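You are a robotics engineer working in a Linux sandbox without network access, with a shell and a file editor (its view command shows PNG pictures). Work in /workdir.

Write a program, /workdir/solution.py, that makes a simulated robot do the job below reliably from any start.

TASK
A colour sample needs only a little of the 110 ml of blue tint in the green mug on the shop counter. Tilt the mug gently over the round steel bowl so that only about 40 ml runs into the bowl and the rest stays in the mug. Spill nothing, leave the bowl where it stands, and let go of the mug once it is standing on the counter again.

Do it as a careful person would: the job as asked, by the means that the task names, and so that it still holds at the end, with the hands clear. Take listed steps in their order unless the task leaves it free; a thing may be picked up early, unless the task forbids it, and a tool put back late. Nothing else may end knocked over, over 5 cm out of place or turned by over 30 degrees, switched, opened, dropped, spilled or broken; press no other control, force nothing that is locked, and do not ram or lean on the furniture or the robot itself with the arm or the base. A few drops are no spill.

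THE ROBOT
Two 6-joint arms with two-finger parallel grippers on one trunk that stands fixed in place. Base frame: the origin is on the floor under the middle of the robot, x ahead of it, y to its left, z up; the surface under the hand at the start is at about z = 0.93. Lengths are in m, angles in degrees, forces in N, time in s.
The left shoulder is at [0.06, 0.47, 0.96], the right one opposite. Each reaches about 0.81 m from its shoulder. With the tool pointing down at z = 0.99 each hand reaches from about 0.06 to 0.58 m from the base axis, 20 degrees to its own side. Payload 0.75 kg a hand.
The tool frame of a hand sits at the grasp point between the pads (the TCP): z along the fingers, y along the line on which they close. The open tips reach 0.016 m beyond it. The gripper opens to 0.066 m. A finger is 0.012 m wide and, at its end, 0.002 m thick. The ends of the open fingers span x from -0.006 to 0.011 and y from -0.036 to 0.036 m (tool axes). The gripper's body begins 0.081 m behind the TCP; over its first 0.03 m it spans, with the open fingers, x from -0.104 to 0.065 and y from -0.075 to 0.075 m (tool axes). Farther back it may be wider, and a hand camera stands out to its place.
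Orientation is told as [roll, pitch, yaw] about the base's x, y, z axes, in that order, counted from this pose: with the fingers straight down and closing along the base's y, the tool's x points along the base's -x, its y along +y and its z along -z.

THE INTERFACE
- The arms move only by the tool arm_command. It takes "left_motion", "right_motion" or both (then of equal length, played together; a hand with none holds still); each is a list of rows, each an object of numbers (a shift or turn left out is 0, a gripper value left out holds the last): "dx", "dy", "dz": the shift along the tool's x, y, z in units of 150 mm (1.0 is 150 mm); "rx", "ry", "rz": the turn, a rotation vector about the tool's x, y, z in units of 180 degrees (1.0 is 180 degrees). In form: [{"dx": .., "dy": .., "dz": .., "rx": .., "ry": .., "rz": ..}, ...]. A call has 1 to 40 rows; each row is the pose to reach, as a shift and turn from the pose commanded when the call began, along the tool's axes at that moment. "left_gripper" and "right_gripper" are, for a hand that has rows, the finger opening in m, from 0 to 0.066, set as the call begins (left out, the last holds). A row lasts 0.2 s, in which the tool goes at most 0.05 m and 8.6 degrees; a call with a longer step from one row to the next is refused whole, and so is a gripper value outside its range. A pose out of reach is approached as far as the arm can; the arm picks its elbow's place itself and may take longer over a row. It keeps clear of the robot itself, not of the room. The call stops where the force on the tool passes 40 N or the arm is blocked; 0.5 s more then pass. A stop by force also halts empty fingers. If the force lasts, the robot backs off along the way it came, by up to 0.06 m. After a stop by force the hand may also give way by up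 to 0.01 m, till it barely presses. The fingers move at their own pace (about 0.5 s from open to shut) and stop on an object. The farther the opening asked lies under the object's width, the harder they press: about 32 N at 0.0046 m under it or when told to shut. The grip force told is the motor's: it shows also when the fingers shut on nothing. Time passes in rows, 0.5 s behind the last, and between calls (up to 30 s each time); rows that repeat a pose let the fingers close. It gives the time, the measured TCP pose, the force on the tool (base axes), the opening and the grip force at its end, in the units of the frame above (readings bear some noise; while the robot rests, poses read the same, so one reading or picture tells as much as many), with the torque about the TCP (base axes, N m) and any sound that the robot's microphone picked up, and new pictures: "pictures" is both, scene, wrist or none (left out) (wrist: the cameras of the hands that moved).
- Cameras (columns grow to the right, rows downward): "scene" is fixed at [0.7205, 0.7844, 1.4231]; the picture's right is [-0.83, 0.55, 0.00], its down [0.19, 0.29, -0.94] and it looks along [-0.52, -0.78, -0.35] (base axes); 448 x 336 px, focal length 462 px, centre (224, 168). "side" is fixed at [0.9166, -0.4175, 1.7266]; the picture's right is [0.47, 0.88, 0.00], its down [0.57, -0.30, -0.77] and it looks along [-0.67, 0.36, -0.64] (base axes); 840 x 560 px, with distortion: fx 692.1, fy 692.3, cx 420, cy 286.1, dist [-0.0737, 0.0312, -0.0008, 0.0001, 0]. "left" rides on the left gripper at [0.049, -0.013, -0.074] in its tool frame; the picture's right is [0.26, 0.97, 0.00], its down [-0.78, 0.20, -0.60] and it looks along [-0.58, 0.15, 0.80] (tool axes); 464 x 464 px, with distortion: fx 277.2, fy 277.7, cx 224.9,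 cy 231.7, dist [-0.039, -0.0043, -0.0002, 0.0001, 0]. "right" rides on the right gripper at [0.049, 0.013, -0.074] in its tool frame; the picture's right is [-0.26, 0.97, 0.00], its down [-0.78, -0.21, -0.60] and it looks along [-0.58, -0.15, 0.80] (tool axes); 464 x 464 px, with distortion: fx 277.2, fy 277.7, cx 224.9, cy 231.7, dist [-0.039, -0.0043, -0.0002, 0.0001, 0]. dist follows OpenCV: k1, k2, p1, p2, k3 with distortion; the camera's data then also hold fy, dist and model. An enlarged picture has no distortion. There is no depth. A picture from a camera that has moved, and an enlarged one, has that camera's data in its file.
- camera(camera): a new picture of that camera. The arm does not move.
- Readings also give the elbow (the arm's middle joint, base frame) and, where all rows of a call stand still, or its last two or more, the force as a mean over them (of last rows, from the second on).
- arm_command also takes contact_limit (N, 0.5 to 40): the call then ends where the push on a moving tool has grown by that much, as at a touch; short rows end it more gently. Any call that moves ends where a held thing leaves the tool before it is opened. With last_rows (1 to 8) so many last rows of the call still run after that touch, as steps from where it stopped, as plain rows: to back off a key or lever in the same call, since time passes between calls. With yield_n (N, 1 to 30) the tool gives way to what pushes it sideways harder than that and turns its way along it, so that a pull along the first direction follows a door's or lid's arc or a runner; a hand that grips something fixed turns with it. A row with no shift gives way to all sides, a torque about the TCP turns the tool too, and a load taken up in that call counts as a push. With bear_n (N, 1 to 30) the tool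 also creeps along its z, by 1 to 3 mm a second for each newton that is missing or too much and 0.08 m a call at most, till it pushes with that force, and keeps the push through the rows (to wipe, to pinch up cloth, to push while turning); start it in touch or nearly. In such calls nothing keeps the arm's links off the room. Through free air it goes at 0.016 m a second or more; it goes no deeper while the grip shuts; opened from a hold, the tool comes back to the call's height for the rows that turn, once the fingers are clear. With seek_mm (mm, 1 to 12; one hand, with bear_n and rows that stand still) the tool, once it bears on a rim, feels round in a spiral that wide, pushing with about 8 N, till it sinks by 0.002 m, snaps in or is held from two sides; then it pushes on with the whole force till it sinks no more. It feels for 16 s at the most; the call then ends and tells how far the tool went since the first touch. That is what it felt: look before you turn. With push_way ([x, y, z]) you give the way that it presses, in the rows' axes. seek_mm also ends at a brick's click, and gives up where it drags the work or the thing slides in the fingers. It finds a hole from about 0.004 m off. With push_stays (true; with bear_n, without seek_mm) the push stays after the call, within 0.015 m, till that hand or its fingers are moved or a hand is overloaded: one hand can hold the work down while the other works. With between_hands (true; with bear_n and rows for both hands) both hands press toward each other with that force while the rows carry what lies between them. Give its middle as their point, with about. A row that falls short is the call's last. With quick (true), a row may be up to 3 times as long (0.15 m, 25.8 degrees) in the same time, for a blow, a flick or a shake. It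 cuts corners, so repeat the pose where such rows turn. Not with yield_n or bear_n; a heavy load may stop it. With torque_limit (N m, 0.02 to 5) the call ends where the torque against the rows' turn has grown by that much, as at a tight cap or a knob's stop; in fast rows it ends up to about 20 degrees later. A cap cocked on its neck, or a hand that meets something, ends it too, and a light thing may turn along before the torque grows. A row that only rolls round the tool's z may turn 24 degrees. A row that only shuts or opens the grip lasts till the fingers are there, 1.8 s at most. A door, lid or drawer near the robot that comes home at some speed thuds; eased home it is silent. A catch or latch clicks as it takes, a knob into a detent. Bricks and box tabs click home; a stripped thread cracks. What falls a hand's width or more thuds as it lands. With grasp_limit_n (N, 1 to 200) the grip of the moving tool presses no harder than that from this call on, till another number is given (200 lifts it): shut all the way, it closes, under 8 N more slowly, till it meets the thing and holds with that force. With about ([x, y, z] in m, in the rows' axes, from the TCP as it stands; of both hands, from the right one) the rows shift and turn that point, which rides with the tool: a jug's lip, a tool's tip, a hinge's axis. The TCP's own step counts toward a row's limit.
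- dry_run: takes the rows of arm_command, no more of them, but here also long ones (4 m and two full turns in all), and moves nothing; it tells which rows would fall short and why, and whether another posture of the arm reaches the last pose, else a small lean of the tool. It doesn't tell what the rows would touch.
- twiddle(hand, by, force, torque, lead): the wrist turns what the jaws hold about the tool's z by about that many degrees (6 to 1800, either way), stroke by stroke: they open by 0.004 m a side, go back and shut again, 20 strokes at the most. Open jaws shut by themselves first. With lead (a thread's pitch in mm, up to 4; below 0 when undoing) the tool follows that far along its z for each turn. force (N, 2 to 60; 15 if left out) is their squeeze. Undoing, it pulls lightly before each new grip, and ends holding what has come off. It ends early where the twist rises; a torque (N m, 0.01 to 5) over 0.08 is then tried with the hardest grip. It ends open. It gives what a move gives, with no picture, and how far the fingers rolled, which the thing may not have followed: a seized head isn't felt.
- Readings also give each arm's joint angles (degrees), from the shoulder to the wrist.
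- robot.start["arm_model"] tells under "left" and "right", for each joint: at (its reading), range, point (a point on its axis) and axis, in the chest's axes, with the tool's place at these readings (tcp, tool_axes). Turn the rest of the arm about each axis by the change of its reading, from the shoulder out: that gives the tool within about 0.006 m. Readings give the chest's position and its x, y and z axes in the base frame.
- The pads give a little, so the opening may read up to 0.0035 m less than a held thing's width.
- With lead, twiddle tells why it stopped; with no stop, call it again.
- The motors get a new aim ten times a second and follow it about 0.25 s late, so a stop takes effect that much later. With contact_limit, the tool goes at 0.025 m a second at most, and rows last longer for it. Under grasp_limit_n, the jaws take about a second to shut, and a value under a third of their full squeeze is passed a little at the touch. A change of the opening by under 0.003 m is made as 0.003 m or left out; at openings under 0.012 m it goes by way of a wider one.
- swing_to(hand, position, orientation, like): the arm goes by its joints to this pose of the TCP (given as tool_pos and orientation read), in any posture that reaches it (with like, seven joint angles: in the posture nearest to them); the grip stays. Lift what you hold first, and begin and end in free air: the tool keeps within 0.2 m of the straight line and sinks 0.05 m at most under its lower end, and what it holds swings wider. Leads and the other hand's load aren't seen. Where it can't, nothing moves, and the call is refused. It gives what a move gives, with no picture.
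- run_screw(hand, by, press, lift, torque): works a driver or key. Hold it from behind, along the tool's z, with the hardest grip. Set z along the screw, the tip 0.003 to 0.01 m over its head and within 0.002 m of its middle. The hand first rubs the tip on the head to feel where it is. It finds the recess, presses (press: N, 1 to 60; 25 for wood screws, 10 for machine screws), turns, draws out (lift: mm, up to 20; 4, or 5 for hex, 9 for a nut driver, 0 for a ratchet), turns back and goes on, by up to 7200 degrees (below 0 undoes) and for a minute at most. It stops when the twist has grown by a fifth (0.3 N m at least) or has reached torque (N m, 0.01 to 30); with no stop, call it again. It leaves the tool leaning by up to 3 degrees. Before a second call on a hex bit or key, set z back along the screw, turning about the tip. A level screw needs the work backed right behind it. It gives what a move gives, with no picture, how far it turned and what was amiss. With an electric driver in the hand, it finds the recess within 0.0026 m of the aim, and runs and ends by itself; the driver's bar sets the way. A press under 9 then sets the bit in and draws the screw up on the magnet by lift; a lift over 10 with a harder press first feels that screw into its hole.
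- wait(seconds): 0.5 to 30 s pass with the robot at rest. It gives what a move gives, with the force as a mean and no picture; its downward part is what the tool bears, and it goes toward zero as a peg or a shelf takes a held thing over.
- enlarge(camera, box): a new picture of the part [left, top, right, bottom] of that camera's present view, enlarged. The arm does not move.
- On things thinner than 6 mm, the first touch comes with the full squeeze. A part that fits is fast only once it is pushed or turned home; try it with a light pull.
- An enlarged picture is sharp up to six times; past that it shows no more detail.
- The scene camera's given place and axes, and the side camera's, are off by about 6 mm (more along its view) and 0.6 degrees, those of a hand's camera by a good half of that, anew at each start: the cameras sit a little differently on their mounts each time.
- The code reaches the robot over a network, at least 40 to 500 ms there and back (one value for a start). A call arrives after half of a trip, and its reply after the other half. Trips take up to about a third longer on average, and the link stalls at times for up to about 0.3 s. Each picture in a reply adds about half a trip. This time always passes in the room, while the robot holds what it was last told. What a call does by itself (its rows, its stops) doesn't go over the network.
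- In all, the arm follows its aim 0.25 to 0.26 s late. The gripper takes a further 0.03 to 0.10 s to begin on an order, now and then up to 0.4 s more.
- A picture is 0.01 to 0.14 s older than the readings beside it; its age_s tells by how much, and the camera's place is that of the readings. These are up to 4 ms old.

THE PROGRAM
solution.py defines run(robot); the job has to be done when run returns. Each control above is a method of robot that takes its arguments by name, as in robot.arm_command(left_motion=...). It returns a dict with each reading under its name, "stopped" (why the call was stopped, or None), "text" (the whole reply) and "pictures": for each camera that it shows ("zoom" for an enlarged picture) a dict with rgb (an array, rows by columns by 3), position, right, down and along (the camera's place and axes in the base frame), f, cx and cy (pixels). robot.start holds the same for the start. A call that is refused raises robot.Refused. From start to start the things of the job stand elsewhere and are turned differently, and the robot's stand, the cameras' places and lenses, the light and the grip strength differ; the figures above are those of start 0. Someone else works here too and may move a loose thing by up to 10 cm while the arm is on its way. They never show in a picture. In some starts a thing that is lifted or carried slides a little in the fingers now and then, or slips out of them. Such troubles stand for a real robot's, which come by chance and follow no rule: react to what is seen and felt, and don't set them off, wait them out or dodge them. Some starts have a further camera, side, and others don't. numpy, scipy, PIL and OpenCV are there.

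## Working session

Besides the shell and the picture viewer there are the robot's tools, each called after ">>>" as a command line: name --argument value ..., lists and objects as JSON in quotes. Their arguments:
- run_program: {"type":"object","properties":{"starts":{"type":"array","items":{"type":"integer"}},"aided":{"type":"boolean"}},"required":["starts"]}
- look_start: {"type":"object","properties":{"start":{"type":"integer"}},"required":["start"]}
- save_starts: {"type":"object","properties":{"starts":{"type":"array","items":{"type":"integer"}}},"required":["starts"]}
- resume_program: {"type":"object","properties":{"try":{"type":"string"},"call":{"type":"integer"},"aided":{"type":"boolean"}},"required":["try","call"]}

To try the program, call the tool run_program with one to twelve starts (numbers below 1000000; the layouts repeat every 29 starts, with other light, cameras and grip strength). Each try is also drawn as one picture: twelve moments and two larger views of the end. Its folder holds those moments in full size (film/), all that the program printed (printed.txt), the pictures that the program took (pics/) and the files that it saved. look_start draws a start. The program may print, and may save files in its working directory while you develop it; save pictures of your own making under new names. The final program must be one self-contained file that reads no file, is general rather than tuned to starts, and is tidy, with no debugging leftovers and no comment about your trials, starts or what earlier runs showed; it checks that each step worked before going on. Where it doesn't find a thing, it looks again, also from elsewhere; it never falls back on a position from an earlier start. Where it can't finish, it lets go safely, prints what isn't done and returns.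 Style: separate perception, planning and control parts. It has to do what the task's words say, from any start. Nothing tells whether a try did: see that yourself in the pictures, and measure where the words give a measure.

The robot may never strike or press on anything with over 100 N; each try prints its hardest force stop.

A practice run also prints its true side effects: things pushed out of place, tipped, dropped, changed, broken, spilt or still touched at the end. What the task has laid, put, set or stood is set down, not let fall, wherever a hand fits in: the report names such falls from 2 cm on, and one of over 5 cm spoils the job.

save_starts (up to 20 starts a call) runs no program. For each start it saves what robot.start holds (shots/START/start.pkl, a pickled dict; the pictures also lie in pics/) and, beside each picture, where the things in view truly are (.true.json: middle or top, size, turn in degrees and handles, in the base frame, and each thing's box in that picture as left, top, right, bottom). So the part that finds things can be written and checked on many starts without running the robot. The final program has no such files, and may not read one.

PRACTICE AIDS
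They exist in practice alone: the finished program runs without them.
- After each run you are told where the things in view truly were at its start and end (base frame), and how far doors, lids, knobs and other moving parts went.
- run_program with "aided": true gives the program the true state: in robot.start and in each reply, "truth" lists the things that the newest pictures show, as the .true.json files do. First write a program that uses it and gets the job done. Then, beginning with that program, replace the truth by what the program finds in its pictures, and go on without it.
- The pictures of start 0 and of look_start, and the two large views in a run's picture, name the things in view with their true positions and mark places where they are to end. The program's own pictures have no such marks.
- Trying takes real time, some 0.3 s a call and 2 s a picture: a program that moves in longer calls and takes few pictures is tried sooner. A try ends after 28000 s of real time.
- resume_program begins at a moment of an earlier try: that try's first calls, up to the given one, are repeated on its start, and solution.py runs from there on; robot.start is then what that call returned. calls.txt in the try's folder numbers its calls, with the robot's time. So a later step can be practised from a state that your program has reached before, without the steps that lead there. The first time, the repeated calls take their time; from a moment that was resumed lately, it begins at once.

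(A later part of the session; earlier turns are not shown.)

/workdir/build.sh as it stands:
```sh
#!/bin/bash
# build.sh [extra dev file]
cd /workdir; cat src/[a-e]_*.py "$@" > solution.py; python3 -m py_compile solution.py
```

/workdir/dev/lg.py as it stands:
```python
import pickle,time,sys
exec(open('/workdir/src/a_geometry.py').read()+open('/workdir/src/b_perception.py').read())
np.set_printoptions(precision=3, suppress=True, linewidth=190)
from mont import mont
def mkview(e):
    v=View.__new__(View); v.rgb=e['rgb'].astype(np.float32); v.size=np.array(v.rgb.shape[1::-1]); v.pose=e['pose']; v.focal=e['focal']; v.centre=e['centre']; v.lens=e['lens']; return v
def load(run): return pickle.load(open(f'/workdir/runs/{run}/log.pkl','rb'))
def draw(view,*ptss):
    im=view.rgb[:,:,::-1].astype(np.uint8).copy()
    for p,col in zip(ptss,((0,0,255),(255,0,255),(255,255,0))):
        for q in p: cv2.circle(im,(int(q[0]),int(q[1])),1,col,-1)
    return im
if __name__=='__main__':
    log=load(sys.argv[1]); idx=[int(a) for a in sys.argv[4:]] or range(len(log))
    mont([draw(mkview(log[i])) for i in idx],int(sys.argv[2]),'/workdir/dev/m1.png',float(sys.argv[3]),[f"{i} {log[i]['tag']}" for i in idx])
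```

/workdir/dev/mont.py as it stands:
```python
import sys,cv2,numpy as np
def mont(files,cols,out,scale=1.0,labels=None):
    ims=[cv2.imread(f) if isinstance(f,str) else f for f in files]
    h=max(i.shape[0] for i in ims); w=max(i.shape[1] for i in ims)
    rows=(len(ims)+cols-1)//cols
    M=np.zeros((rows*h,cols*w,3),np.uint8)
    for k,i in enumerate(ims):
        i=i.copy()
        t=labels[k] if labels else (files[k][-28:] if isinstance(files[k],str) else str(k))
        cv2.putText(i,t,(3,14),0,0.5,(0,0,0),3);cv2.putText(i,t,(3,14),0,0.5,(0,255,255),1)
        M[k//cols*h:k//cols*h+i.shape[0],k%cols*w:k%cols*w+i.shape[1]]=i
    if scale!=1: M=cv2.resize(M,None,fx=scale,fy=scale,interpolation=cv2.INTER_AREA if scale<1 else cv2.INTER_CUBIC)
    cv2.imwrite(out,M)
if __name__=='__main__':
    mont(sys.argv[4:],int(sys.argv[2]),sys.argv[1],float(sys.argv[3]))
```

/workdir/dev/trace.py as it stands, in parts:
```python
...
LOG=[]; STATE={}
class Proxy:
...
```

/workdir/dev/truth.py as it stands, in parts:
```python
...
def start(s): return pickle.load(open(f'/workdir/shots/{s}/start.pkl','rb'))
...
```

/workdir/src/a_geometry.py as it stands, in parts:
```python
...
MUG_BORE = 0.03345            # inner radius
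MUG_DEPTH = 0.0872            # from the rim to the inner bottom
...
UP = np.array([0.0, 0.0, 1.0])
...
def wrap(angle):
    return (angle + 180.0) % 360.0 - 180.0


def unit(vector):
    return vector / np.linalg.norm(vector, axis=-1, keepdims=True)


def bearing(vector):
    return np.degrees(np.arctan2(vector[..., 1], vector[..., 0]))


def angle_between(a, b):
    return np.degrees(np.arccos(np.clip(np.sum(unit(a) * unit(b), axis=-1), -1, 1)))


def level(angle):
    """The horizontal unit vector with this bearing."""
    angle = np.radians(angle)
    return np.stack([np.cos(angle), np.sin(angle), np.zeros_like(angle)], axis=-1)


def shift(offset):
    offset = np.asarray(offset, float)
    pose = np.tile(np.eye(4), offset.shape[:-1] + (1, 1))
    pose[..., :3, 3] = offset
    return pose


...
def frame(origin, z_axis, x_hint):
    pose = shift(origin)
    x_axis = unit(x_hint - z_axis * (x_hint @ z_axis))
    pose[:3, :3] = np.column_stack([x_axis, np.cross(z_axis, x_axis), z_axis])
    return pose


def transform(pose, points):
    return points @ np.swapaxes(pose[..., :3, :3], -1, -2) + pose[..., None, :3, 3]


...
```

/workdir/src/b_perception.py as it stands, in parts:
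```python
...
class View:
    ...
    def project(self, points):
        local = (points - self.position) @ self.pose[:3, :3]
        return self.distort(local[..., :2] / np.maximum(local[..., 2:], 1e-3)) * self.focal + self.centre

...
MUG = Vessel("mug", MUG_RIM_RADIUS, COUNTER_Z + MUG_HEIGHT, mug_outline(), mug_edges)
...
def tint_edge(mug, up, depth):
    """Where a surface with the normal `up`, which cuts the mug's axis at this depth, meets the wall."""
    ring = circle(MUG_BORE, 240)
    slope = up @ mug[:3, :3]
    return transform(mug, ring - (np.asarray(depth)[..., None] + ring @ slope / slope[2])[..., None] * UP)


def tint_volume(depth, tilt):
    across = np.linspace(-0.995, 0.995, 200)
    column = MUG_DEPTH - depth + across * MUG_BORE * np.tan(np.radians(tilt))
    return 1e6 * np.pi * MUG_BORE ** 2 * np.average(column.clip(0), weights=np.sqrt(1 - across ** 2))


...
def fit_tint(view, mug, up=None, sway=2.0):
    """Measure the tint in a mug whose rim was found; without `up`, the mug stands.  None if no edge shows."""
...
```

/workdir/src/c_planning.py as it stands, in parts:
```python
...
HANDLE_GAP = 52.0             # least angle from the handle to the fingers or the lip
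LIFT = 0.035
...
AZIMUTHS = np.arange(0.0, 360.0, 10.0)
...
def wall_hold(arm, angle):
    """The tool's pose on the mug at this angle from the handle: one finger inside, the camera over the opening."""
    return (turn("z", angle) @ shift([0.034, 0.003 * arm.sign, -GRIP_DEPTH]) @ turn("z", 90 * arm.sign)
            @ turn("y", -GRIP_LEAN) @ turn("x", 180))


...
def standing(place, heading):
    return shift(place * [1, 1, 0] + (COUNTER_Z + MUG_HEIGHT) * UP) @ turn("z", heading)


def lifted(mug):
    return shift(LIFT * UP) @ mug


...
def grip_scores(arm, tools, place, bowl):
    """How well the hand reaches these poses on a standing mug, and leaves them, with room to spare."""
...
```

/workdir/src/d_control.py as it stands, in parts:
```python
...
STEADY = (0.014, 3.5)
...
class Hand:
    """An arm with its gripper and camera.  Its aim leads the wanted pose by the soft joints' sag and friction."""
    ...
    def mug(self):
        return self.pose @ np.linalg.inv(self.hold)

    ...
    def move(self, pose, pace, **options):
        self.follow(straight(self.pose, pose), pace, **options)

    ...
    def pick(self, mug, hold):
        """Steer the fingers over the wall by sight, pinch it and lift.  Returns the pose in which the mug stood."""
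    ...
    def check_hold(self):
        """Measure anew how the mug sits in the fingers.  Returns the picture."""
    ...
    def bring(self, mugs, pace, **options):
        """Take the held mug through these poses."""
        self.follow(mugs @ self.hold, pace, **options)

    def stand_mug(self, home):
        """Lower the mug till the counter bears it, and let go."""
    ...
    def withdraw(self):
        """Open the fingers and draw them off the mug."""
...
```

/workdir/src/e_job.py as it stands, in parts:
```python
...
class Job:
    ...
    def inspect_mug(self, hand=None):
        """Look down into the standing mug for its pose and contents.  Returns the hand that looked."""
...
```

>>> run_program --starts '[0,29,58]' --aided true

```text
start 0: the program ran to its end; ended at 162 s after 106 calls; force stops 0; side effects: none; picture: runs/012_start0/film.png
truly, at the start (base frame, m): mug middle [0.403, 0.245, 0.977], turned 70.0 degrees; cleaner bowl middle [0.437, -0.097, 0.965], turned 26.0 degrees; button blank middle [0.563, -0.46, 0.937], turned 0.0 degrees; ribbon reel middle [0.575, 0.463, 0.944], turned 0.0 degrees; button blank middle [0.563, -0.4, 0.937], turned 0.0 degrees; wool cone middle [0.575, 0.318, 0.99], turned 0.0 degrees; coat button middle [0.56, -0.59, 0.937], turned 0.0 degrees; blank dish middle [0.585, -0.425, 0.941], turned 90.0 degrees; ribbon reel middle [0.575, 0.578, 0.944], turned 0.0 degrees; coat button middle [0.56, -0.63, 0.937], turned 0.0 degrees; leather disc middle [0.606, -0.46, 0.935], turned 0.0 degrees; leather disc middle [0.606, -0.4, 0.935], turned 0.0 degrees; coat button middle [0.56, -0.67, 0.937], turned 0.0 degrees; coat button middle [0.61, -0.59, 0.937], turned 0.0 degrees; button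 dish middle [0.585, -0.65, 0.941], turned 90.0 degrees; coat button middle [0.61, -0.63, 0.937], turned 0.0 degrees
truly, at the end (base frame, m): mug middle [0.396, 0.249, 0.977], turned 92.0 degrees; cleaner bowl middle [0.437, -0.097, 0.965], turned 26.0 degrees; wool cone middle [0.575, 0.203, 0.99], turned 0.0 degrees; wool cone middle [0.575, 0.318, 0.99], turned 0.0 degrees; ribbon reel middle [0.575, 0.463, 0.944], turned 0.0 degrees; brass eyelet middle [0.585, -0.078, 0.936], turned 0.0 degrees; ribbon meter crank middle [0.729, 0.335, 0.98], turned to -0.0 degrees (shut 0.0, open 360.0); eyelet dish middle [0.585, -0.1, 0.941], turned 90.0 degrees; brass eyelet middle [0.585, -0.124, 0.936], turned 0.0 degrees; wool winder crank middle [0.735, 0.01, 0.985], turned to -0.0 degrees (shut 0.0, open 360.0)
truly, parts that move: ribbon meter crank turns from 0 (shut) to 360 (open) degrees: -0 at the start, -0 to -0 on the way, -0 at the end; ribbon meter turntable turns from 0 (shut) to 360 (open) degrees: -0 at the start, -0 to -0 on the way, -0 at the end; wool winder crank turns from 0 (shut) to 360 (open) degrees: -0 at the start, -0 to -0 on the way, -0 at the end
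  66 mug left [0.402 0.234] hdl 70 V 90.1 rest 50.1
  66 plan left score 7.4 az 75 False
  80   hold r34.8 d7.7 lean -25.2/-0.6 az86 w4.9 tilt 4.7 true 3 F20 q [ 50   9  91 -27  90 -68]
  84   hold r34.7 d7.4 lean -25.1/-0.7 az87 w4.9 tilt 4.9 true 3 F13 q [ 50   9  87 -27  94 -69]
  86   hold r34.7 d7.5 lean -25.2/-0.8 az86 w4.9 tilt 5.0 true 3 F23 q [ 55  19  72 -27 100 -67]
      ff 32.3
  89   hold r34.7 d7.3 lean -25.1/-0.8 az87 w4.9 tilt 4.9 true 2 F20 q [ 50  10  87 -28  94 -69]
      ff 32.1
  91   hold r35.1 d7.6 lean -25.2/-0.7 az86 w4.9 tilt 4.5 true 2 F24 q [ 55  19  72 -26 101 -66]
      ff 31.4
  94   hold r34.8 d7.3 lean -25.1/-0.7 az87 w4.9 tilt 5.0 true 2 F20 q [ 49  10  87 -28  94 -70]
      ff 32.2
  96   hold r35.1 d6.9 lean -22.8/-2.0 az86 w4.9 tilt 6.1 true 3 F23 q [ 55  19  72 -27 101 -66]
      ff 32.0
  99   hold r35.3 d6.7 lean -22.7/-1.9 az86 w4.9 tilt 6.8 true 4 F19 q [ 50  10  87 -28  94 -69]
      ff 31.3
 115 mug left [0.402 0.237] hdl 82 V 89.1 rest 49.1
 115 plan left score 7.4 az 75 False
 130   hold r34.7 d9.1 lean -24.4/-1.0 az84 w5.3 tilt 4.7 true 2 F20 q [ 49  12  86 -25  96 -58]
 134   hold r35.2 d8.7 lean -23.7/-1.9 az85 w4.9 tilt 5.4 true 3 F13 q [ 49  12  83 -25 100 -59]
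 137   hold r35.2 d8.8 lean -23.4/-1.7 az84 w4.9 tilt 5.1 true 2 F25 q [ 55  23  65 -24 107 -57]
      ff 32.0
 139   hold r35.1 d7.5 lean -20.4/-2.1 az85 w4.9 tilt 9.0 true 6 F20 q [ 49  13  82 -26 100 -59]
      ff 32.1
 142   hold r35.2 d7.7 lean -20.4/-2.2 az85 w4.9 tilt 8.1 true 5 F24 q [ 55  23  66 -24 107 -57]
      ff 31.7
 144   hold r35.1 d7.3 lean -20.3/-2.0 az85 w4.9 tilt 9.1 true 6 F20 q [ 49  13  82 -26  99 -59]
      ff 31.9
 147   hold r35.1 d7.7 lean -20.3/-2.3 az85 w4.9 tilt 8.6 true 6 F24 q [ 55  23  65 -25 108 -57]
      ff 32.1
 149   hold r35.0 d7.7 lean -20.4/-2.2 az85 w4.9 tilt 8.5 true 6 F21 q [ 49  12  83 -25  99 -60]
      ff 31.5

start 29: the program ran to its end; ended at 127 s after 70 calls; force stops 0; side effects: none; picture: runs/012_start29/film.png
truly, at the start (base frame, m): mug middle [0.403, 0.245, 0.977], turned 70.0 degrees; cleaner bowl middle [0.437, -0.097, 0.965], turned 26.0 degrees; button blank middle [0.563, -0.46, 0.937], turned 0.0 degrees; button blank middle [0.563, -0.4, 0.937], turned 0.0 degrees; coat button middle [0.56, -0.59, 0.937], turned 0.0 degrees; blank dish middle [0.585, -0.425, 0.941], turned 90.0 degrees; coat button middle [0.56, -0.63, 0.937], turned 0.0 degrees; leather disc middle [0.606, -0.46, 0.935], turned 0.0 degrees; leather disc middle [0.606, -0.4, 0.935], turned 0.0 degrees; coat button middle [0.56, -0.67, 0.937], turned 0.0 degrees; coat button middle [0.61, -0.59, 0.937], turned 0.0 degrees; wool cone middle [0.575, 0.203, 0.99], turned 0.0 degrees; button dish middle [0.585, -0.65, 0.941], turned 90.0 degrees; coat button middle [0.61, -0.63, 0.937], turned 0.0 degrees; coat button middle [0.56, -0.71, 0.937], turned 0.0 degrees; leather luggage tag middle [0.57, -0.245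, 0.931], turned 90.0 degrees
truly, at the end (base frame, m): mug middle [0.398, 0.242, 0.977], turned 84.0 degrees; cleaner bowl middle [0.437, -0.097, 0.965], turned 26.0 degrees; wool cone middle [0.575, 0.203, 0.99], turned 0.0 degrees; wool cone middle [0.575, 0.318, 0.99], turned 0.0 degrees; ribbon reel middle [0.575, 0.463, 0.944], turned 0.0 degrees; brass eyelet middle [0.585, -0.078, 0.936], turned 0.0 degrees; ribbon meter crank middle [0.729, 0.335, 0.98], turned to -0.0 degrees (shut 0.0, open 360.0); eyelet dish middle [0.585, -0.1, 0.941], turned 90.0 degrees; brass eyelet middle [0.585, -0.124, 0.936], turned 0.0 degrees; wool winder crank middle [0.735, 0.01, 0.985], turned to -0.0 degrees (shut 0.0, open 360.0)
truly, parts that move: ribbon meter crank turns from 0 (shut) to 360 (open) degrees: -0 at the start, -0 to -0 on the way, -0 at the end; wool winder crank turns from 0 (shut) to 360 (open) degrees: -0 at the start, -0 to -0 on the way, -0 at the end; ribbon meter turntable turns from 0 (shut) to 360 (open) degrees: -0 at the start, -0 to -0 on the way, -0 at the end
  14 mug left [0.402 0.233] hdl 70 V 85.1 rest 45.1
  14 plan left score 7.4 az 75 False
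  32   hold r35.6 d9.8 lean -24.5/-0.7 az83 w5.4 tilt 5.0 true 2 F23 q [ 50   9  91 -28  90 -68]
  37   hold r35.8 d9.4 lean -23.7/-2.2 az83 w5.1 tilt 5.4 true 2 F14 q [ 50   9  88 -28  93 -70]
  40   hold r35.5 d9.5 lean -23.8/-1.8 az82 w5.1 tilt 4.6 true 2 F23 q [ 55  19  72 -27  99 -67]
      ff 32.7
  43   hold r35.4 d9.5 lean -23.6/-2.6 az84 w5.1 tilt 6.2 true 3 F20 q [ 50  10  87 -28  93 -70]
      ff 33.2
  46   hold r35.6 d9.6 lean -23.7/-2.2 az83 w5.1 tilt 4.9 true 2 F22 q [ 55  19  72 -27 100 -67]
      ff 33.0
  49   hold r35.6 d9.6 lean -23.6/-2.4 az84 w5.1 tilt 5.6 true 3 F19 q [ 49  10  87 -28  93 -70]
      ff 32.2
  52   hold r35.8 d9.7 lean -23.7/-2.0 az83 w5.1 tilt 5.1 true 2 F22 q [ 55  19  72 -27 100 -67]
      ff 33.0
  55   hold r35.4 d9.5 lean -23.6/-2.4 az84 w5.1 tilt 5.8 true 3 F19 q [ 50  10  87 -28  93 -70]
      ff 33.3
  73 mug left [0.402 0.231] hdl 76 V 85.3 rest 45.3
  73 plan left score 7.4 az 75 False
  91   hold r35.5 d8.7 lean -25.0/0.2 az83 w5.7 tilt 5.3 true 3 F19 q [ 50  11  88 -27  93 -62]
  95   hold r35.9 d8.8 lean -23.0/-3.5 az83 w5.4 tilt 5.8 true 3 F12 q [ 50  11  85 -27  96 -64]
  99   hold r35.8 d9.0 lean -23.1/-3.2 az82 w5.4 tilt 5.1 true 3 F24 q [ 55  21  68 -26 103 -61]
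      ff 32.6
 102   hold r35.8 d8.6 lean -23.0/-3.5 az84 w5.4 tilt 6.3 true 4 F20 q [ 50  12  84 -27  96 -64]
      ff 32.9
 104   hold r35.8 d8.8 lean -23.0/-3.2 az83 w5.4 tilt 5.8 true 3 F24 q [ 56  21  68 -26 103 -61]
      ff 33.0
 108   hold r35.6 d8.4 lean -23.1/-3.4 az83 w5.4 tilt 6.3 true 4 F21 q [ 50  12  84 -27  96 -64]
      ff 32.9
 110   hold r35.8 d8.6 lean -23.0/-3.1 az82 w5.4 tilt 5.7 true 3 F24 q [ 56  21  68 -26 104 -61]
      ff 32.7
 114   hold r35.7 d8.7 lean -23.0/-3.4 az84 w5.4 tilt 5.9 true 4 F20 q [ 50  11  85 -26  96 -64]
      ff 33.0

start 58: the program ran to its end; ended at 127 s after 69 calls; force stops 0; side effects: none; picture: runs/012_start58/film.png
truly, at the start (base frame, m): mug middle [0.403, 0.245, 0.977], turned 70.0 degrees; cleaner bowl middle [0.437, -0.097, 0.965], turned 26.0 degrees; button blank middle [0.563, -0.46, 0.937], turned 0.0 degrees; button blank middle [0.563, -0.4, 0.937], turned 0.0 degrees; wool cone middle [0.575, 0.203, 0.99], turned 0.0 degrees; coat button middle [0.56, -0.59, 0.937], turned 0.0 degrees; blank dish middle [0.585, -0.425, 0.941], turned 90.0 degrees; coat button middle [0.56, -0.63, 0.937], turned 0.0 degrees; leather disc middle [0.606, -0.46, 0.935], turned 0.0 degrees; wool cone middle [0.575, 0.318, 0.99], turned 0.0 degrees; leather disc middle [0.606, -0.4, 0.935], turned 0.0 degrees; coat button middle [0.56, -0.67, 0.937], turned 0.0 degrees; coat button middle [0.61, -0.59, 0.937], turned 0.0 degrees; button dish middle [0.585, -0.65, 0.941], turned 90.0 degrees; coat button middle [0.61, -0.63, 0.937], turned 0.0 degrees; coat button middle [0.56, -0.71, 0.937], turned 0.0 degrees
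truly, at the end (base frame, m): mug middle [0.394, 0.244, 0.977], turned 96.0 degrees; cleaner bowl middle [0.437, -0.097, 0.965], turned 26.0 degrees; wool cone middle [0.575, 0.203, 0.99], turned 0.0 degrees; wool cone middle [0.575, 0.318, 0.99], turned 0.0 degrees; ribbon reel middle [0.575, 0.463, 0.944], turned 0.0 degrees; brass eyelet middle [0.585, -0.078, 0.936], turned 0.0 degrees; ribbon meter crank middle [0.729, 0.335, 0.98], turned to -0.0 degrees (shut 0.0, open 360.0); eyelet dish middle [0.585, -0.1, 0.941], turned 90.0 degrees; brass eyelet middle [0.585, -0.124, 0.936], turned 0.0 degrees; wool winder crank middle [0.735, 0.01, 0.985], turned to -0.0 degrees (shut 0.0, open 360.0)
truly, parts that move: ribbon meter crank turns from 0 (shut) to 360 (open) degrees: -0 at the start, -0 to -0 on the way, -0 at the end; wool winder crank turns from 0 (shut) to 360 (open) degrees: -0 at the start, -0 to -0 on the way, -0 at the end; ribbon meter turntable turns from 0 (shut) to 360 (open) degrees: -0 at the start, -0 to -0 on the way, -0 at the end
  14 mug left [0.403 0.235] hdl 68 V 88.4 rest 48.4
  14 plan left score 7.4 az 75 False
  29   hold r33.6 d9.3 lean -24.2/-2.2 az87 w5.6 tilt 5.1 true 2 F22 q [ 49   8  92 -28  89 -70]
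  34   hold r34.0 d9.5 lean -23.4/-3.3 az86 w5.3 tilt 5.4 true 3 F12 q [ 49   8  89 -28  92 -72]
  37   hold r33.9 d9.2 lean -23.5/-3.2 az86 w5.3 tilt 4.8 true 2 F22 q [ 55  18  73 -27  99 -69]
      ff 32.8
  40   hold r33.4 d9.1 lean -23.4/-3.6 az86 w5.3 tilt 5.8 true 3 F19 q [ 49   9  88 -28  92 -72]
      ff 33.0
  43   hold r33.9 d9.4 lean -23.5/-3.6 az86 w5.3 tilt 4.8 true 2 F22 q [ 55  18  73 -27  99 -69]
      ff 32.9
  46   hold r33.9 d9.4 lean -23.2/-3.9 az87 w5.3 tilt 5.9 true 3 F18 q [ 48   9  88 -28  92 -72]
      ff 33.0
  49   hold r33.9 d9.4 lean -23.5/-3.5 az86 w5.3 tilt 5.4 true 3 F23 q [ 55  18  73 -27  99 -69]
      ff 32.8
  52   hold r33.8 d9.1 lean -23.4/-3.6 az86 w5.3 tilt 5.4 true 3 F20 q [ 49   9  89 -28  91 -72]
      ff 33.3
  71 mug left [0.402 0.233] hdl 82 V 88.0 rest 48.0
  71 plan left score 7.4 az 75 False
  89   hold r34.1 d8.4 lean -23.7/-0.2 az89 w5.0 tilt 7.8 true 5 F23 q [ 49  13  86 -25  96 -57]
  94   hold r34.2 d8.0 lean -22.1/-2.6 az89 w4.8 tilt 7.2 true 4 F13 q [ 49  12  83 -26  99 -59]
  97   hold r34.1 d7.9 lean -22.1/-2.7 az89 w4.8 tilt 7.0 true 4 F25 q [ 55  23  65 -25 107 -56]
      ff 33.4
 100   hold r34.5 d7.6 lean -22.1/-2.8 az89 w4.8 tilt 7.2 true 4 F21 q [ 49  13  82 -25  99 -59]
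      ff 33.1
 104   hold r34.2 d7.9 lean -22.0/-2.7 az88 w4.8 tilt 6.9 true 4 F26 q [ 55  23  66 -25 107 -56]
      ff 33.0
 106   hold r34.4 d7.7 lean -22.1/-2.7 az88 w4.8 tilt 7.4 true 5 F21 q [ 49  14  82 -25 100 -59]
      ff 32.5
 110   hold r34.1 d8.0 lean -22.1/-2.2 az87 w4.8 tilt 7.2 true 4 F10 q [ 55  23  65 -25 107 -56]
      ff 32.7
 113   hold r34.3 d7.7 lean -22.0/-2.6 az88 w4.8 tilt 7.2 true 4 F20 q [ 49  13  83 -25  99 -59]
      ff 32.6
```

```bash
cd /workdir/dev; cat t8.py | head -30; cat > g1.py <<'E'
from lg import *
def data():
    out=[]
    for run,v0,v1,hd in (('008_start6',99.8,87.8,-62),('009_start6',99.8,51.8,-62),('009_start5',77.5,61.5,None),('009_start14',88.5,0,None)):
        log=load(run); past=False
        for e in log:
            if e['tag']=='monitor' and e['truth'] and e['truth'][0]['tilt']>60: past=True
            if e['tag'] in('level','th40','th50','th56','back') and e['rim']:
                V=v1 if past else v0
                if V: out.append((run,e['tag'],V,e['truth'][0]['tilt'],mkview(e),frame(e['rim'][0],e['rim'][1],level(e['truth'][0]['yaw']))))
    for e in load('011_start6'):
        if e['tag'] in('hold','gauge') and e['truth']['tilt']<57 and (e['t']<95 or e['t']>170):
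            out.append(('011_start6',e['tag']+'%d'%e['t'],101 if e['t']<95 else 52.9,e['truth']['tilt'],mkview(e),e['mug']))
    return out
A=np.pi*MUG_BORE**2*1e6
def lin(g):
    t=angle_between(g.up,g.mug[:3,2]); d=brentq(lambda d:tint_volume(d,t)-g.volume,0,.2); return A*(MUG_DEPTH-d)
if __name__=='__main__':
  for run,tag,V,tt,v,m in data():
    g=fit_tint(v,m,UP,4.0)
    if not g: print(run,tag,None); continue
    # up with the true tilt, in the plane of the fitted one
    ax=unit(np.cross(g.mug[:3,2],g.up)); up=Rotation.from_rotvec(ax*np.radians(tt)).apply(g.mug[:3,2])
    h=fit_tint(v,g.mug,up,0.02)
    print(run,tag.ljust(8),'V %5.1f tt %2d | free: tilt %+4.1f geo %+5.1f lin %+5.1f seen %.2f'%(V,tt,angle_between(g.up,g.mug[:3,2])-tt,g.volume-V,lin(g)-V,g.seen),h and '| true tilt: %+4.1f geo %+5.1f lin %+5.1f seen %.2f'%(angle_between(h.up,h.mug[:3,2])-tt,h.volume-V,lin(h)-V,h.seen))
E
python3 g1.py
```

```text
exec(open('t7.py').read().split('out=[]')[0])
g=fit_tint.__globals__
cases=[c for c in cases if not c[5]]
truth={}
for run in VV:
    for e in load(run):
        if e['rim'] is not None and e['truth']: truth[e['rgb'].sum()]=e['truth'][0]['tilt']
out=[];out2=[]
for fl,z0 in [(0,0),(.01,.06),(.02,.06),(.03,.06),(.03,.05),(.05,.04)]:
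    def tint_edge(mug, up, depth):
        ring = circle(1., 240); slope = up @ mug[:3, :3]; r=MUG_BORE
        for _ in range(3):
            d=np.asarray(depth)[..., None] + r*(ring @ slope) / slope[2]; r=MUG_BORE+fl*np.clip(z0-d,0,1)
        return transform(mug, ring*r[...,None] - d[..., None] * UP)
    g['tint_edge']=tint_edge; r=[];r2=[]
    for run,tag,v,M,V,st in cases:
        G=fit_tint(v,M,UP); r.append(G.volume-V if G else np.nan); r2.append(angle_between(G.up,G.mug[:3,2])-truth[v.rgb.astype(np.uint8).sum()] if G else np.nan)
    out.append(r); out2.append(r2)
for c,r,r2 in zip(cases,np.array(out).T,np.array(out2).T): print(c[0],c[1].ljust(8),r.round(1),r2.round(1))
008_start6 level    V  99.8 tt  3 | free: tilt -0.0 geo  +0.5 lin  +0.5 seen 0.29 | true tilt: -0.0 geo  +0.6 lin  +0.6 seen 0.29
008_start6 th40     V  99.8 tt 38 | free: tilt +2.3 geo  -2.7 lin  -2.7 seen 0.27 | true tilt: -0.2 geo  +4.5 lin  +4.5 seen 0.28
008_start6 th50     V  99.8 tt 47 | free: tilt +2.1 geo  -4.2 lin  -5.9 seen 0.30 | true tilt: -0.2 geo  +3.3 lin  +2.9 seen 0.26
008_start6 th56     V  99.8 tt 54 | free: tilt +1.9 geo  -4.9 lin -11.5 seen 0.30 | true tilt: +0.1 geo  +2.2 lin  -1.4 seen 0.29
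008_start6 th56     V  87.8 tt 53 | free: tilt +1.2 geo  -3.2 lin -10.6 seen 0.20 | true tilt: +0.0 geo  +1.1 lin  -4.2 seen 0.22
008_start6 th40     V  87.8 tt 38 | free: tilt +1.4 geo  -0.9 lin  -1.0 seen 0.26 | true tilt: -0.1 geo  +3.0 lin  +3.0 seen 0.27
008_start6 back     V  87.8 tt  3 | free: tilt +0.0 geo  -0.4 lin  -0.4 seen 0.28 | true tilt: +0.0 geo  -0.5 lin  -0.5 seen 0.28
009_start6 level    V  99.8 tt  1 | free: tilt +1.2 geo  -3.9 lin  -3.9 seen 0.27 | true tilt: -0.2 geo  -2.4 lin  -2.4 seen 0.27
009_start6 th40     V  99.8 tt 39 | free: tilt +2.2 geo  -2.8 lin  -2.8 seen 0.24 | true tilt: -0.1 geo  +4.4 lin  +4.4 seen 0.22
009_start6 th50     V  99.8 tt 48 | free: tilt +2.7 geo  -6.6 lin  -9.4 seen 0.25 | true tilt: -0.1 geo  +3.5 lin  +2.8 seen 0.20
009_start6 th56     V  99.8 tt 55 | free: tilt +2.4 geo  -8.1 lin -17.5 seen 0.24 | true tilt: +0.1 geo  +1.4 lin  -3.2 seen 0.20
009_start6 th56     V  51.8 tt 54 | free: tilt +4.1 geo  -6.1 lin -41.0 seen 0.19 | true tilt: +0.1 geo  +3.5 lin -15.4 seen 0.23
009_start6 th40     V  51.8 tt 38 | free: tilt +2.5 geo  -1.1 lin  -6.1 seen 0.23 | true tilt: -0.0 geo  +4.0 lin  +1.6 seen 0.21
009_start6 back     V  51.8 tt  3 | free: tilt +1.8 geo  -1.0 lin  -1.0 seen 0.23 | true tilt: -0.2 geo  +0.5 lin  +0.5 seen 0.23
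009_start5 level    V  77.5 tt  2 | free: tilt +4.8 geo  -6.3 lin  -6.3 seen 0.24 | true tilt: -1.1 geo  -1.8 lin  -1.8 seen 0.25
009_start5 th40     V  77.5 tt 35 | free: tilt +1.1 geo  -1.6 lin  -1.7 seen 0.21 | true tilt: -0.2 geo  +0.9 lin  +0.9 seen 0.17
009_start5 th50     V  77.5 tt 44 | free: tilt +2.3 geo  -4.5 lin  -8.0 seen 0.21 | true tilt: -0.5 geo  +1.6 lin  +0.3 seen 0.18
009_start5 th56     V  77.5 tt 51 | free: tilt +3.8 geo  -8.2 lin -21.6 seen 0.23 | true tilt: +0.5 geo  +4.2 lin  -1.2 seen 0.19
009_start5 th56     V  61.5 tt 50 | free: tilt +1.8 geo  -1.3 lin -14.1 seen 0.23 | true tilt: +0.2 geo  +3.8 lin  -5.0 seen 0.23
009_start5 th40     V  61.5 tt 33 | free: tilt +0.2 geo  +3.2 lin  +3.0 seen 0.23 | true tilt: -0.1 geo  +3.7 lin  +3.5 seen 0.24
009_start5 back     V  61.5 tt  1 | free: tilt -0.0 geo  +4.8 lin  +4.8 seen 0.28 | true tilt: +0.1 geo  +5.6 lin  +5.6 seen 0.28
009_start14 level    V  88.5 tt  2 | free: tilt -0.3 geo  +0.0 lin  +0.0 seen 0.29 | true tilt: +0.0 geo  -0.1 lin  -0.1 seen 0.29
009_start14 th40     V  88.5 tt 38 | free: tilt +1.8 geo  -4.3 lin  -4.5 seen 0.31 | true tilt: +0.1 geo  +1.2 lin  +1.2 seen 0.31
009_start14 th50     V  88.5 tt 48 | free: tilt +0.8 geo  -2.9 lin  -5.7 seen 0.30 | true tilt: +0.1 geo  -0.2 lin  -2.3 seen 0.31
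009_start14 th56     V  88.5 tt 54 | free: tilt +0.5 geo  -0.1 lin  -6.8 seen 0.30 | true tilt: +0.1 geo  +1.3 lin  -4.8 seen 0.30
011_start6 hold47   V 101.0 tt  2 | free: tilt -1.2 geo  -9.6 lin  -9.6 seen 0.27 | true tilt: +0.1 geo -11.0 lin -11.0 seen 0.25
011_start6 hold53   V 101.0 tt  4 | free: tilt +2.2 geo  -8.2 lin  -8.2 seen 0.20 | true tilt: -0.2 geo  -5.4 lin  -5.4 seen 0.19
011_start6 hold59   V 101.0 tt 16 | free: tilt +0.9 geo  -4.2 lin  -4.2 seen 0.26 | true tilt: -0.1 geo  -3.7 lin  -3.7 seen 0.26
011_start6 hold63   V 101.0 tt 30 | free: tilt +4.9 geo -19.6 lin -19.6 seen 0.25 | true tilt: -0.3 geo  -8.5 lin  -8.5 seen 0.26
011_start6 hold67   V 101.0 tt 40 | free: tilt +4.4 geo -14.5 lin -15.4 seen 0.27 | true tilt: -0.2 geo  -3.8 lin  -3.8 seen 0.21
011_start6 hold73   V 101.0 tt 41 | free: tilt +4.0 geo -14.8 lin -15.9 seen 0.26 | true tilt: +0.1 geo  -2.9 lin  -3.0 seen 0.26
011_start6 hold76   V 101.0 tt 41 | free: tilt +3.4 geo -12.8 lin -13.6 seen 0.26 | true tilt: -0.2 geo  -2.5 lin  -2.5 seen 0.25
011_start6 hold78   V 101.0 tt 41 | free: tilt +3.9 geo -13.9 lin -14.8 seen 0.27 | true tilt: +0.0 geo  -1.8 lin  -1.8 seen 0.27
011_start6 gauge85  V 101.0 tt 41 | free: tilt +3.9 geo -14.7 lin -15.8 seen 0.27 | true tilt: -0.3 geo  -5.6 lin  -5.6 seen 0.21
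011_start6 hold89   V 101.0 tt 55 | free: tilt +2.8 geo -13.6 lin -25.0 seen 0.23 | true tilt: +0.2 geo  -4.5 lin -10.2 seen 0.26
011_start6 gauge172 V  52.9 tt 42 | free: tilt +2.7 geo  -0.1 lin  -7.7 seen 0.21 | true tilt: -0.3 geo  +5.7 lin  +2.0 seen 0.23
011_start6 hold179  V  52.9 tt 28 | free: tilt +4.7 geo  -3.3 lin  -4.6 seen 0.25 | true tilt: -0.2 geo  +7.4 lin  +7.4 seen 0.30
011_start6 hold182  V  52.9 tt 11 | free: tilt +0.8 geo  +4.4 lin  +4.4 seen 0.32 | true tilt: -0.0 geo  +5.9 lin  +5.9 seen 0.32
011_start6 hold186  V  52.9 tt  1 | free: tilt -0.5 geo  +3.4 lin  +3.4 seen 0.23 | true tilt: -0.1 geo  +4.7 lin  +4.7 seen 0.23
```

```bash
cd /workdir/dev; cat > g2.py <<'E'
from g1 import *
log=load('011_start6'); ims=[];labs=[]
for i in (0,5,6,13,22,25,26):
    e=log[i]; v=mkview(e)
    g=fit_tint(v,e['mug'],None if e['tag']=='stand' else UP,4.0)
    t=angle_between(g.up,g.mug[:3,2]); d=brentq(lambda d:tint_volume(d,t)-g.volume,0,.2)
    v.rgb=255*(v.rgb/255)**0.6
    p=tint_edge(g.mug,g.up,d)
    ims.append(draw(v,v.project(transform(g.mug,MUG.outline))[::4],v.project(p)[::5])); labs.append('%d V%.1f t%.1f'%(i,g.volume,t))
    if 'tool' in e: print(i,(transform(np.linalg.inv(e['tool']),np.array([e['mug'][:3,3]]))*1e3).round(1), (np.linalg.inv(e['mug'])@v.pose)[:3,3].round(3))
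mont(ims,4,'m1.png',1.0,labs)
E
python3 g2.py
```

```text
5 [[ 8.1 34.  -8.9]] [-0.042  0.018  0.078]
6 [[ 6.2 35.5 -7.1]] [-0.048  0.023  0.077]
13 [[ 4.6 36.3 -2.1]] [-0.048  0.025  0.08 ]
22 [[ 7.5 35.4  2.6]] [-0.049  0.016  0.086]
25 [[ 6.8 35.6  6.9]] [-0.052  0.007  0.089]
```

View /workdir/dev/m1.png

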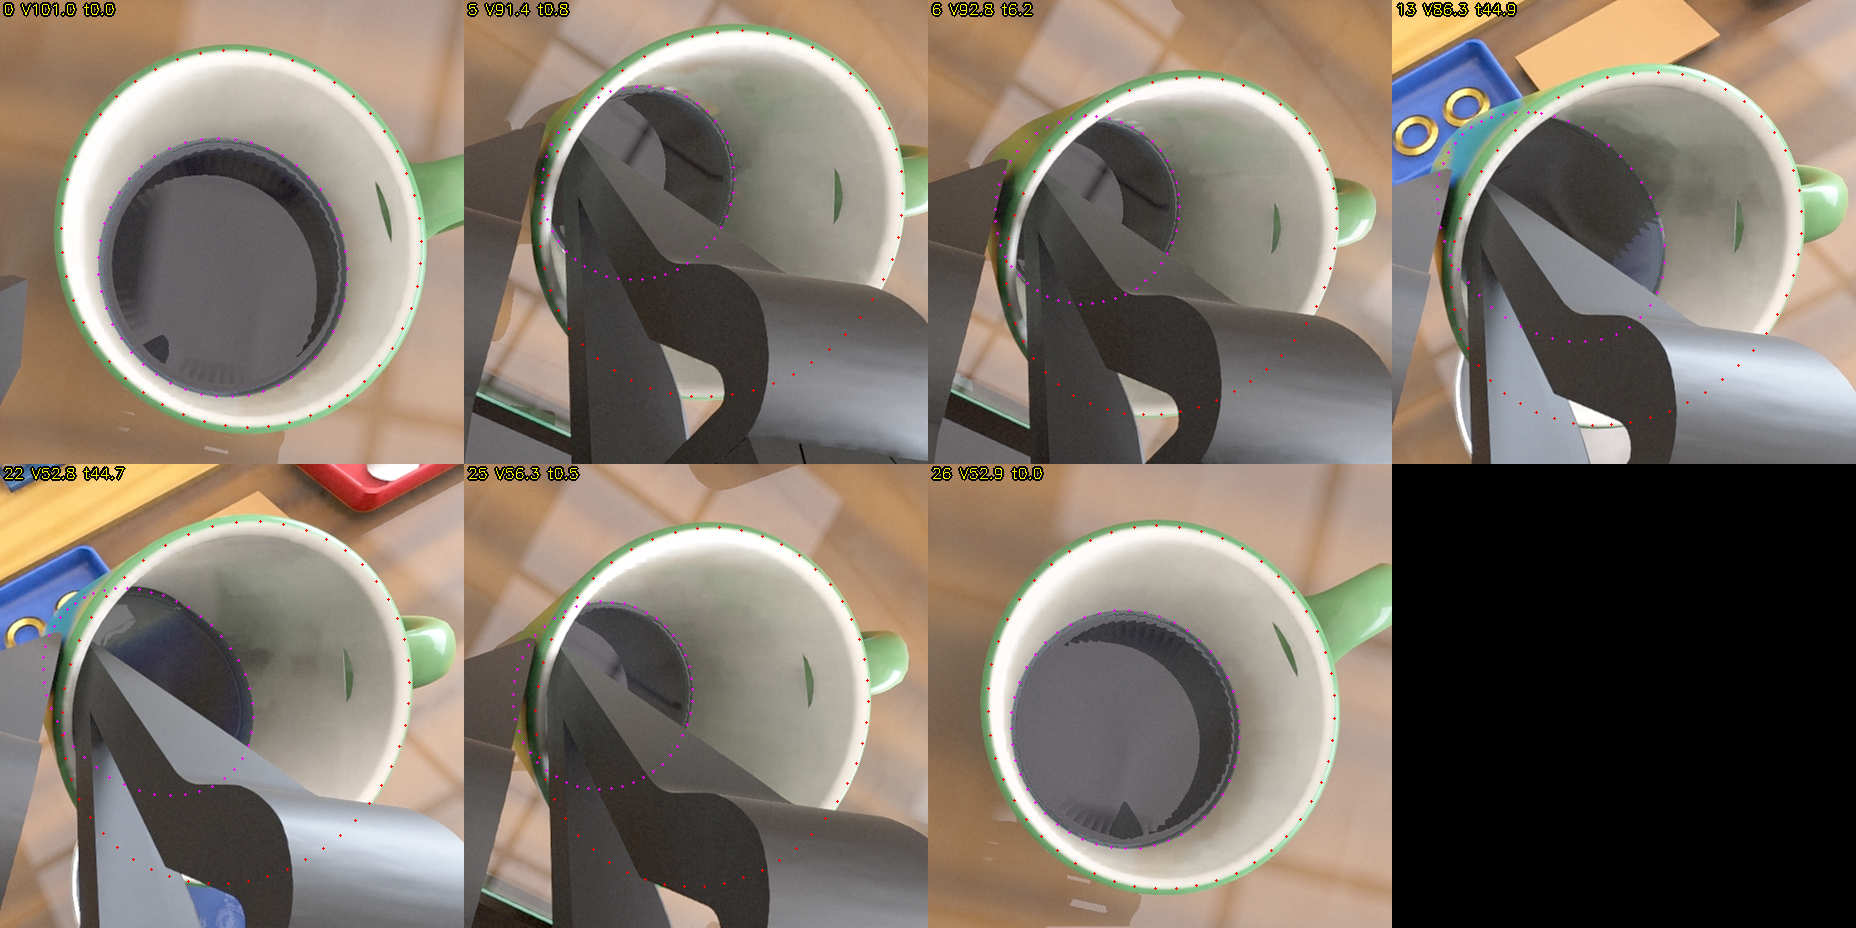

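```bash
cd /workdir
cat > dev/e8.py <<'E'

def run(robot):
    global GRIP_LEAN,GRIP_DEPTH
    import io,contextlib
    j=Job(Proxy(robot))
    T=robot.start['truth']; T=T['things'] if isinstance(T,dict) else T
    m=[t for t in T if t['name']=='mug'][0]; b=[t for t in T if 'bowl' in t['name']][0]
    j.bowl=np.r_[b['centre'][:2],1.0]; j.mug=standing(np.r_[m['centre'][:2],1.025]-0.019*level(m['yaw']),m['yaw'])
    Hand.refit=_rf; out=[]
    def short(h):
        G=h.hold; t=np.cross(UP,level(bearing(G[:3,3]))); return '%.0f/%.0f'%(abs(np.degrees(np.arcsin(G[:3,2]@t))),-1e3*G[2,3])
    f=open('full.txt','w')
    for GRIP_LEAN,GRIP_DEPTH in GRIPS:
        s='grip %d/%d:'%(GRIP_LEAN,GRIP_DEPTH*1e3); h=j.hands[0]
        with contextlib.redirect_stdout(f):
          try:
            h,plan=j.plan()
            s+=' az%.0f'%bearing(plan.hold[:3,3])
            j.home=h.pick(j.mug,plan.hold); s+=' w%.1f '%(h.opening*1e3)+short(h)
            base=h.pose
            for i in range(6):
                h.move(shift([0,-0.07*(i%2==0),0])@base,STEADY); h.check_hold(); s+=' '+short(h)
            h.stand_mug(j.home)
          except Trouble as t:
            s+=' LOST '+str(t)[20:75]
            if not h.at_mug: out.append(s); break
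            h.withdraw()
        out.append(s)
    print('\n'.join(out))
    pickle.dump(LOG,open('log.pkl','wb'))
GRIPS=[(26,.009),(26,.009),(12,.018),(0,.024)]
E
./build.sh dev/trace.py dev/e8.py
```

```text
(no output)
```

>>> run_program --starts '[0,6]' --aided true

```text
start 0: the program ran to its end; ended at 145 s after 87 calls; force stops 0; side effects: none; picture: runs/013_start0/film.png
truly, at the start (base frame, m): mug middle [0.403, 0.245, 0.977], turned 70.0 degrees; cleaner bowl middle [0.437, -0.097, 0.965], turned 26.0 degrees; button blank middle [0.563, -0.46, 0.937], turned 0.0 degrees; ribbon reel middle [0.575, 0.463, 0.944], turned 0.0 degrees; button blank middle [0.563, -0.4, 0.937], turned 0.0 degrees; wool cone middle [0.575, 0.318, 0.99], turned 0.0 degrees; coat button middle [0.56, -0.59, 0.937], turned 0.0 degrees; blank dish middle [0.585, -0.425, 0.941], turned 90.0 degrees; ribbon reel middle [0.575, 0.578, 0.944], turned 0.0 degrees; coat button middle [0.56, -0.63, 0.937], turned 0.0 degrees; leather disc middle [0.606, -0.46, 0.935], turned 0.0 degrees; leather disc middle [0.606, -0.4, 0.935], turned 0.0 degrees; coat button middle [0.56, -0.67, 0.937], turned 0.0 degrees; coat button middle [0.61, -0.59, 0.937], turned 0.0 degrees; button dish middle [0.585, -0.65, 0.941], turned 90.0 degrees; coat button middle [0.61, -0.63, 0.937], turned 0.0 degrees
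truly, at the end (base frame, m): mug middle [0.397, 0.245, 0.977], turned 90.0 degrees; cleaner bowl middle [0.437, -0.097, 0.965], turned 26.0 degrees; wool cone middle [0.575, 0.203, 0.99], turned 0.0 degrees; wool cone middle [0.575, 0.318, 0.99], turned 0.0 degrees; ribbon reel middle [0.575, 0.463, 0.944], turned 0.0 degrees; ribbon meter crank middle [0.729, 0.335, 0.98], turned to -0.0 degrees (shut 0.0, open 360.0); brass eyelet middle [0.585, -0.078, 0.936], turned 0.0 degrees; ribbon reel middle [0.575, 0.578, 0.944], turned 0.0 degrees
truly, parts that move: ribbon meter crank turns from 0 (shut) to 360 (open) degrees: -0 at the start, -0 to -0 on the way, -0 at the end; wool winder crank turns from 0 (shut) to 360 (open) degrees: -0 at the start, -0 to -0 on the way, -0 at the end
grip 26/9: az75 w5.3 23/8 23/9 23/8 23/8 23/8 23/9 23/9
grip 26/9: az75 w4.9 24/8 24/8 23/8 24/8 23/8 23/8 23/8
grip 12/18: LOST the mug and the bowl

start 6: the program ran to its end; ended at 220 s after 124 calls; force stops 0; side effects: none; picture: runs/013_start6/film.png
truly, at the start (base frame, m): mug middle [0.367, 0.26, 0.977], turned -62.0 degrees; cleaner bowl middle [0.359, -0.036, 0.965], turned 85.0 degrees; coat button middle [0.56, -0.54, 0.937], turned 0.0 degrees; button blank middle [0.563, -0.41, 0.937], turned 0.0 degrees; coat button middle [0.56, -0.58, 0.937], turned 0.0 degrees; button blank middle [0.563, -0.35, 0.937], turned 0.0 degrees; coat button middle [0.56, -0.62, 0.937], turned 0.0 degrees; blank dish middle [0.585, -0.375, 0.941], turned 90.0 degrees; wool cone middle [0.575, 0.243, 0.99], turned 0.0 degrees; button dish middle [0.585, -0.6, 0.941], turned 90.0 degrees; leather disc middle [0.606, -0.41, 0.935], turned 0.0 degrees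; coat button middle [0.61, -0.54, 0.937], turned 0.0 degrees; coat button middle [0.56, -0.66, 0.937], turned 0.0 degrees; coat button middle [0.61, -0.58, 0.937], turned 0.0 degrees; leather disc middle [0.606, -0.35, 0.935], turned 0.0 degrees; wool cone middle [0.575, 0.358, 0.99], turned 0.0 degrees
truly, at the end (base frame, m): mug middle [0.379, 0.24, 0.977], turned -11.0 degrees; cleaner bowl middle [0.359, -0.036, 0.965], turned 85.0 degrees; wool cone middle [0.575, 0.243, 0.99], turned 0.0 degrees; wool cone middle [0.575, 0.358, 0.99], turned 0.0 degrees; ribbon reel middle [0.575, 0.503, 0.944], turned 0.0 degrees; ribbon meter crank middle [0.729, 0.385, 0.98], turned to -0.0 degrees (shut 0.0, open 360.0); brass eyelet middle [0.585, -0.028, 0.936], turned 0.0 degrees; eyelet dish middle [0.585, -0.05, 0.941], turned 90.0 degrees; ribbon reel middle [0.575, 0.618, 0.944], turned 0.0 degrees
truly, parts that move: ribbon meter crank turns from 0 (shut) to 360 (open) degrees: -0 at the start, -0 to -0 on the way, -0 at the end; wool winder crank turns from 0 (shut) to 360 (open) degrees: -0 at the start, -0 to -0 on the way, -0 at the end
grip 26/9: az165 w6.9 22/11 22/11 22/10 22/11 22/10 22/10 18/9
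grip 26/9: az155 w5.1 25/9 LOST pped: stopped in row 9 (left hand): the held thing left
grip 12/18: az135 w6.2 10/19 10/19 10/18 10/19 10/18 9/18 9/19
grip 0/24: az135 w5.3 1/25 1/25 1/25 1/25 1/25 1/25 1/25
```

```bash
cd /workdir; cat > dev/e8.py <<'E'

def run(robot):
    global GRIP_LEAN,GRIP_DEPTH
    import io,contextlib
    j=Job(Proxy(robot))
    T=robot.start['truth']; T=T['things'] if isinstance(T,dict) else T
    m=[t for t in T if t['name']=='mug'][0]; b=[t for t in T if 'bowl' in t['name']][0]
    j.bowl=np.r_[b['centre'][:2],1.0]; j.mug=standing(np.r_[m['centre'][:2],1.025]-0.019*level(m['yaw']),m['yaw'])
    Hand.refit=_rf; out=[]; rng=np.random.default_rng(3); place=j.mug[:3,3].copy()
    def short(h):
        G=h.hold; t=np.cross(UP,level(bearing(G[:3,3]))); return '%.0f/%.0f'%(abs(np.degrees(np.arcsin(G[:3,2]@t))),-1e3*G[2,3])
    f=open('full.txt','w'); h=j.hands[0]
    for GRIP_LEAN,GRIP_DEPTH in GRIPS:
        s='grip %d/%d:'%(GRIP_LEAN,GRIP_DEPTH*1e3)
        with contextlib.redirect_stdout(f):
          try:
            j.inspect_mug(h)
            an=AZIMUTHS[np.abs(wrap(AZIMUTHS))>=HANDLE_GAP]; holds=wall_hold(h.arm,an); sc=grip_scores(h.arm,j.mug@holds,j.mug[:3,3],j.bowl)
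            k=rng.choice(np.flatnonzero(sc>=min(8,sc.max()))); s+=' az%.0f'%an[k]
            j.home=h.pick(j.mug,holds[k]); s+=' spin%.0f w%.1f '%(wrap(bearing(h.hold[:3,3])-bearing(holds[k][:3,3])),h.opening*1e3)+short(h)
            base=h.pose
            for i in range(4):
                if i==2: robot.wait(seconds=20); s+=' W'
                else:
                    for q in range(6): h.move(shift([0,-0.07*(q%2==0),0])@base,STEADY)
                h.check_hold(); s+=' '+short(h)
            j.home[:2,3]=place[:2]
            h.bring(lifted(np.array([h.mug@shift([0,0,-LIFT]),j.home])),STEADY); h.stand_mug(j.home); j.mug=standing(place,bearing(j.mug[:3,0]))
          except Trouble as t:
            s+=' LOST '+str(t)[20:75]+' '+h.reading['text'][-200:].replace('\n',' ')*0
            if not h.at_mug: out.append(s); break
            h.withdraw()
          except NotFound: out.append(s+' gone'); break
        out.append(s)
    print('\n'.join(out))
    pickle.dump(LOG,open('log.pkl','wb'))
GRIPS=[(26,.009),(12,.018),(0,.024)]*3
E
./build.sh dev/trace.py dev/e8.py
```

```text
(no output)
```

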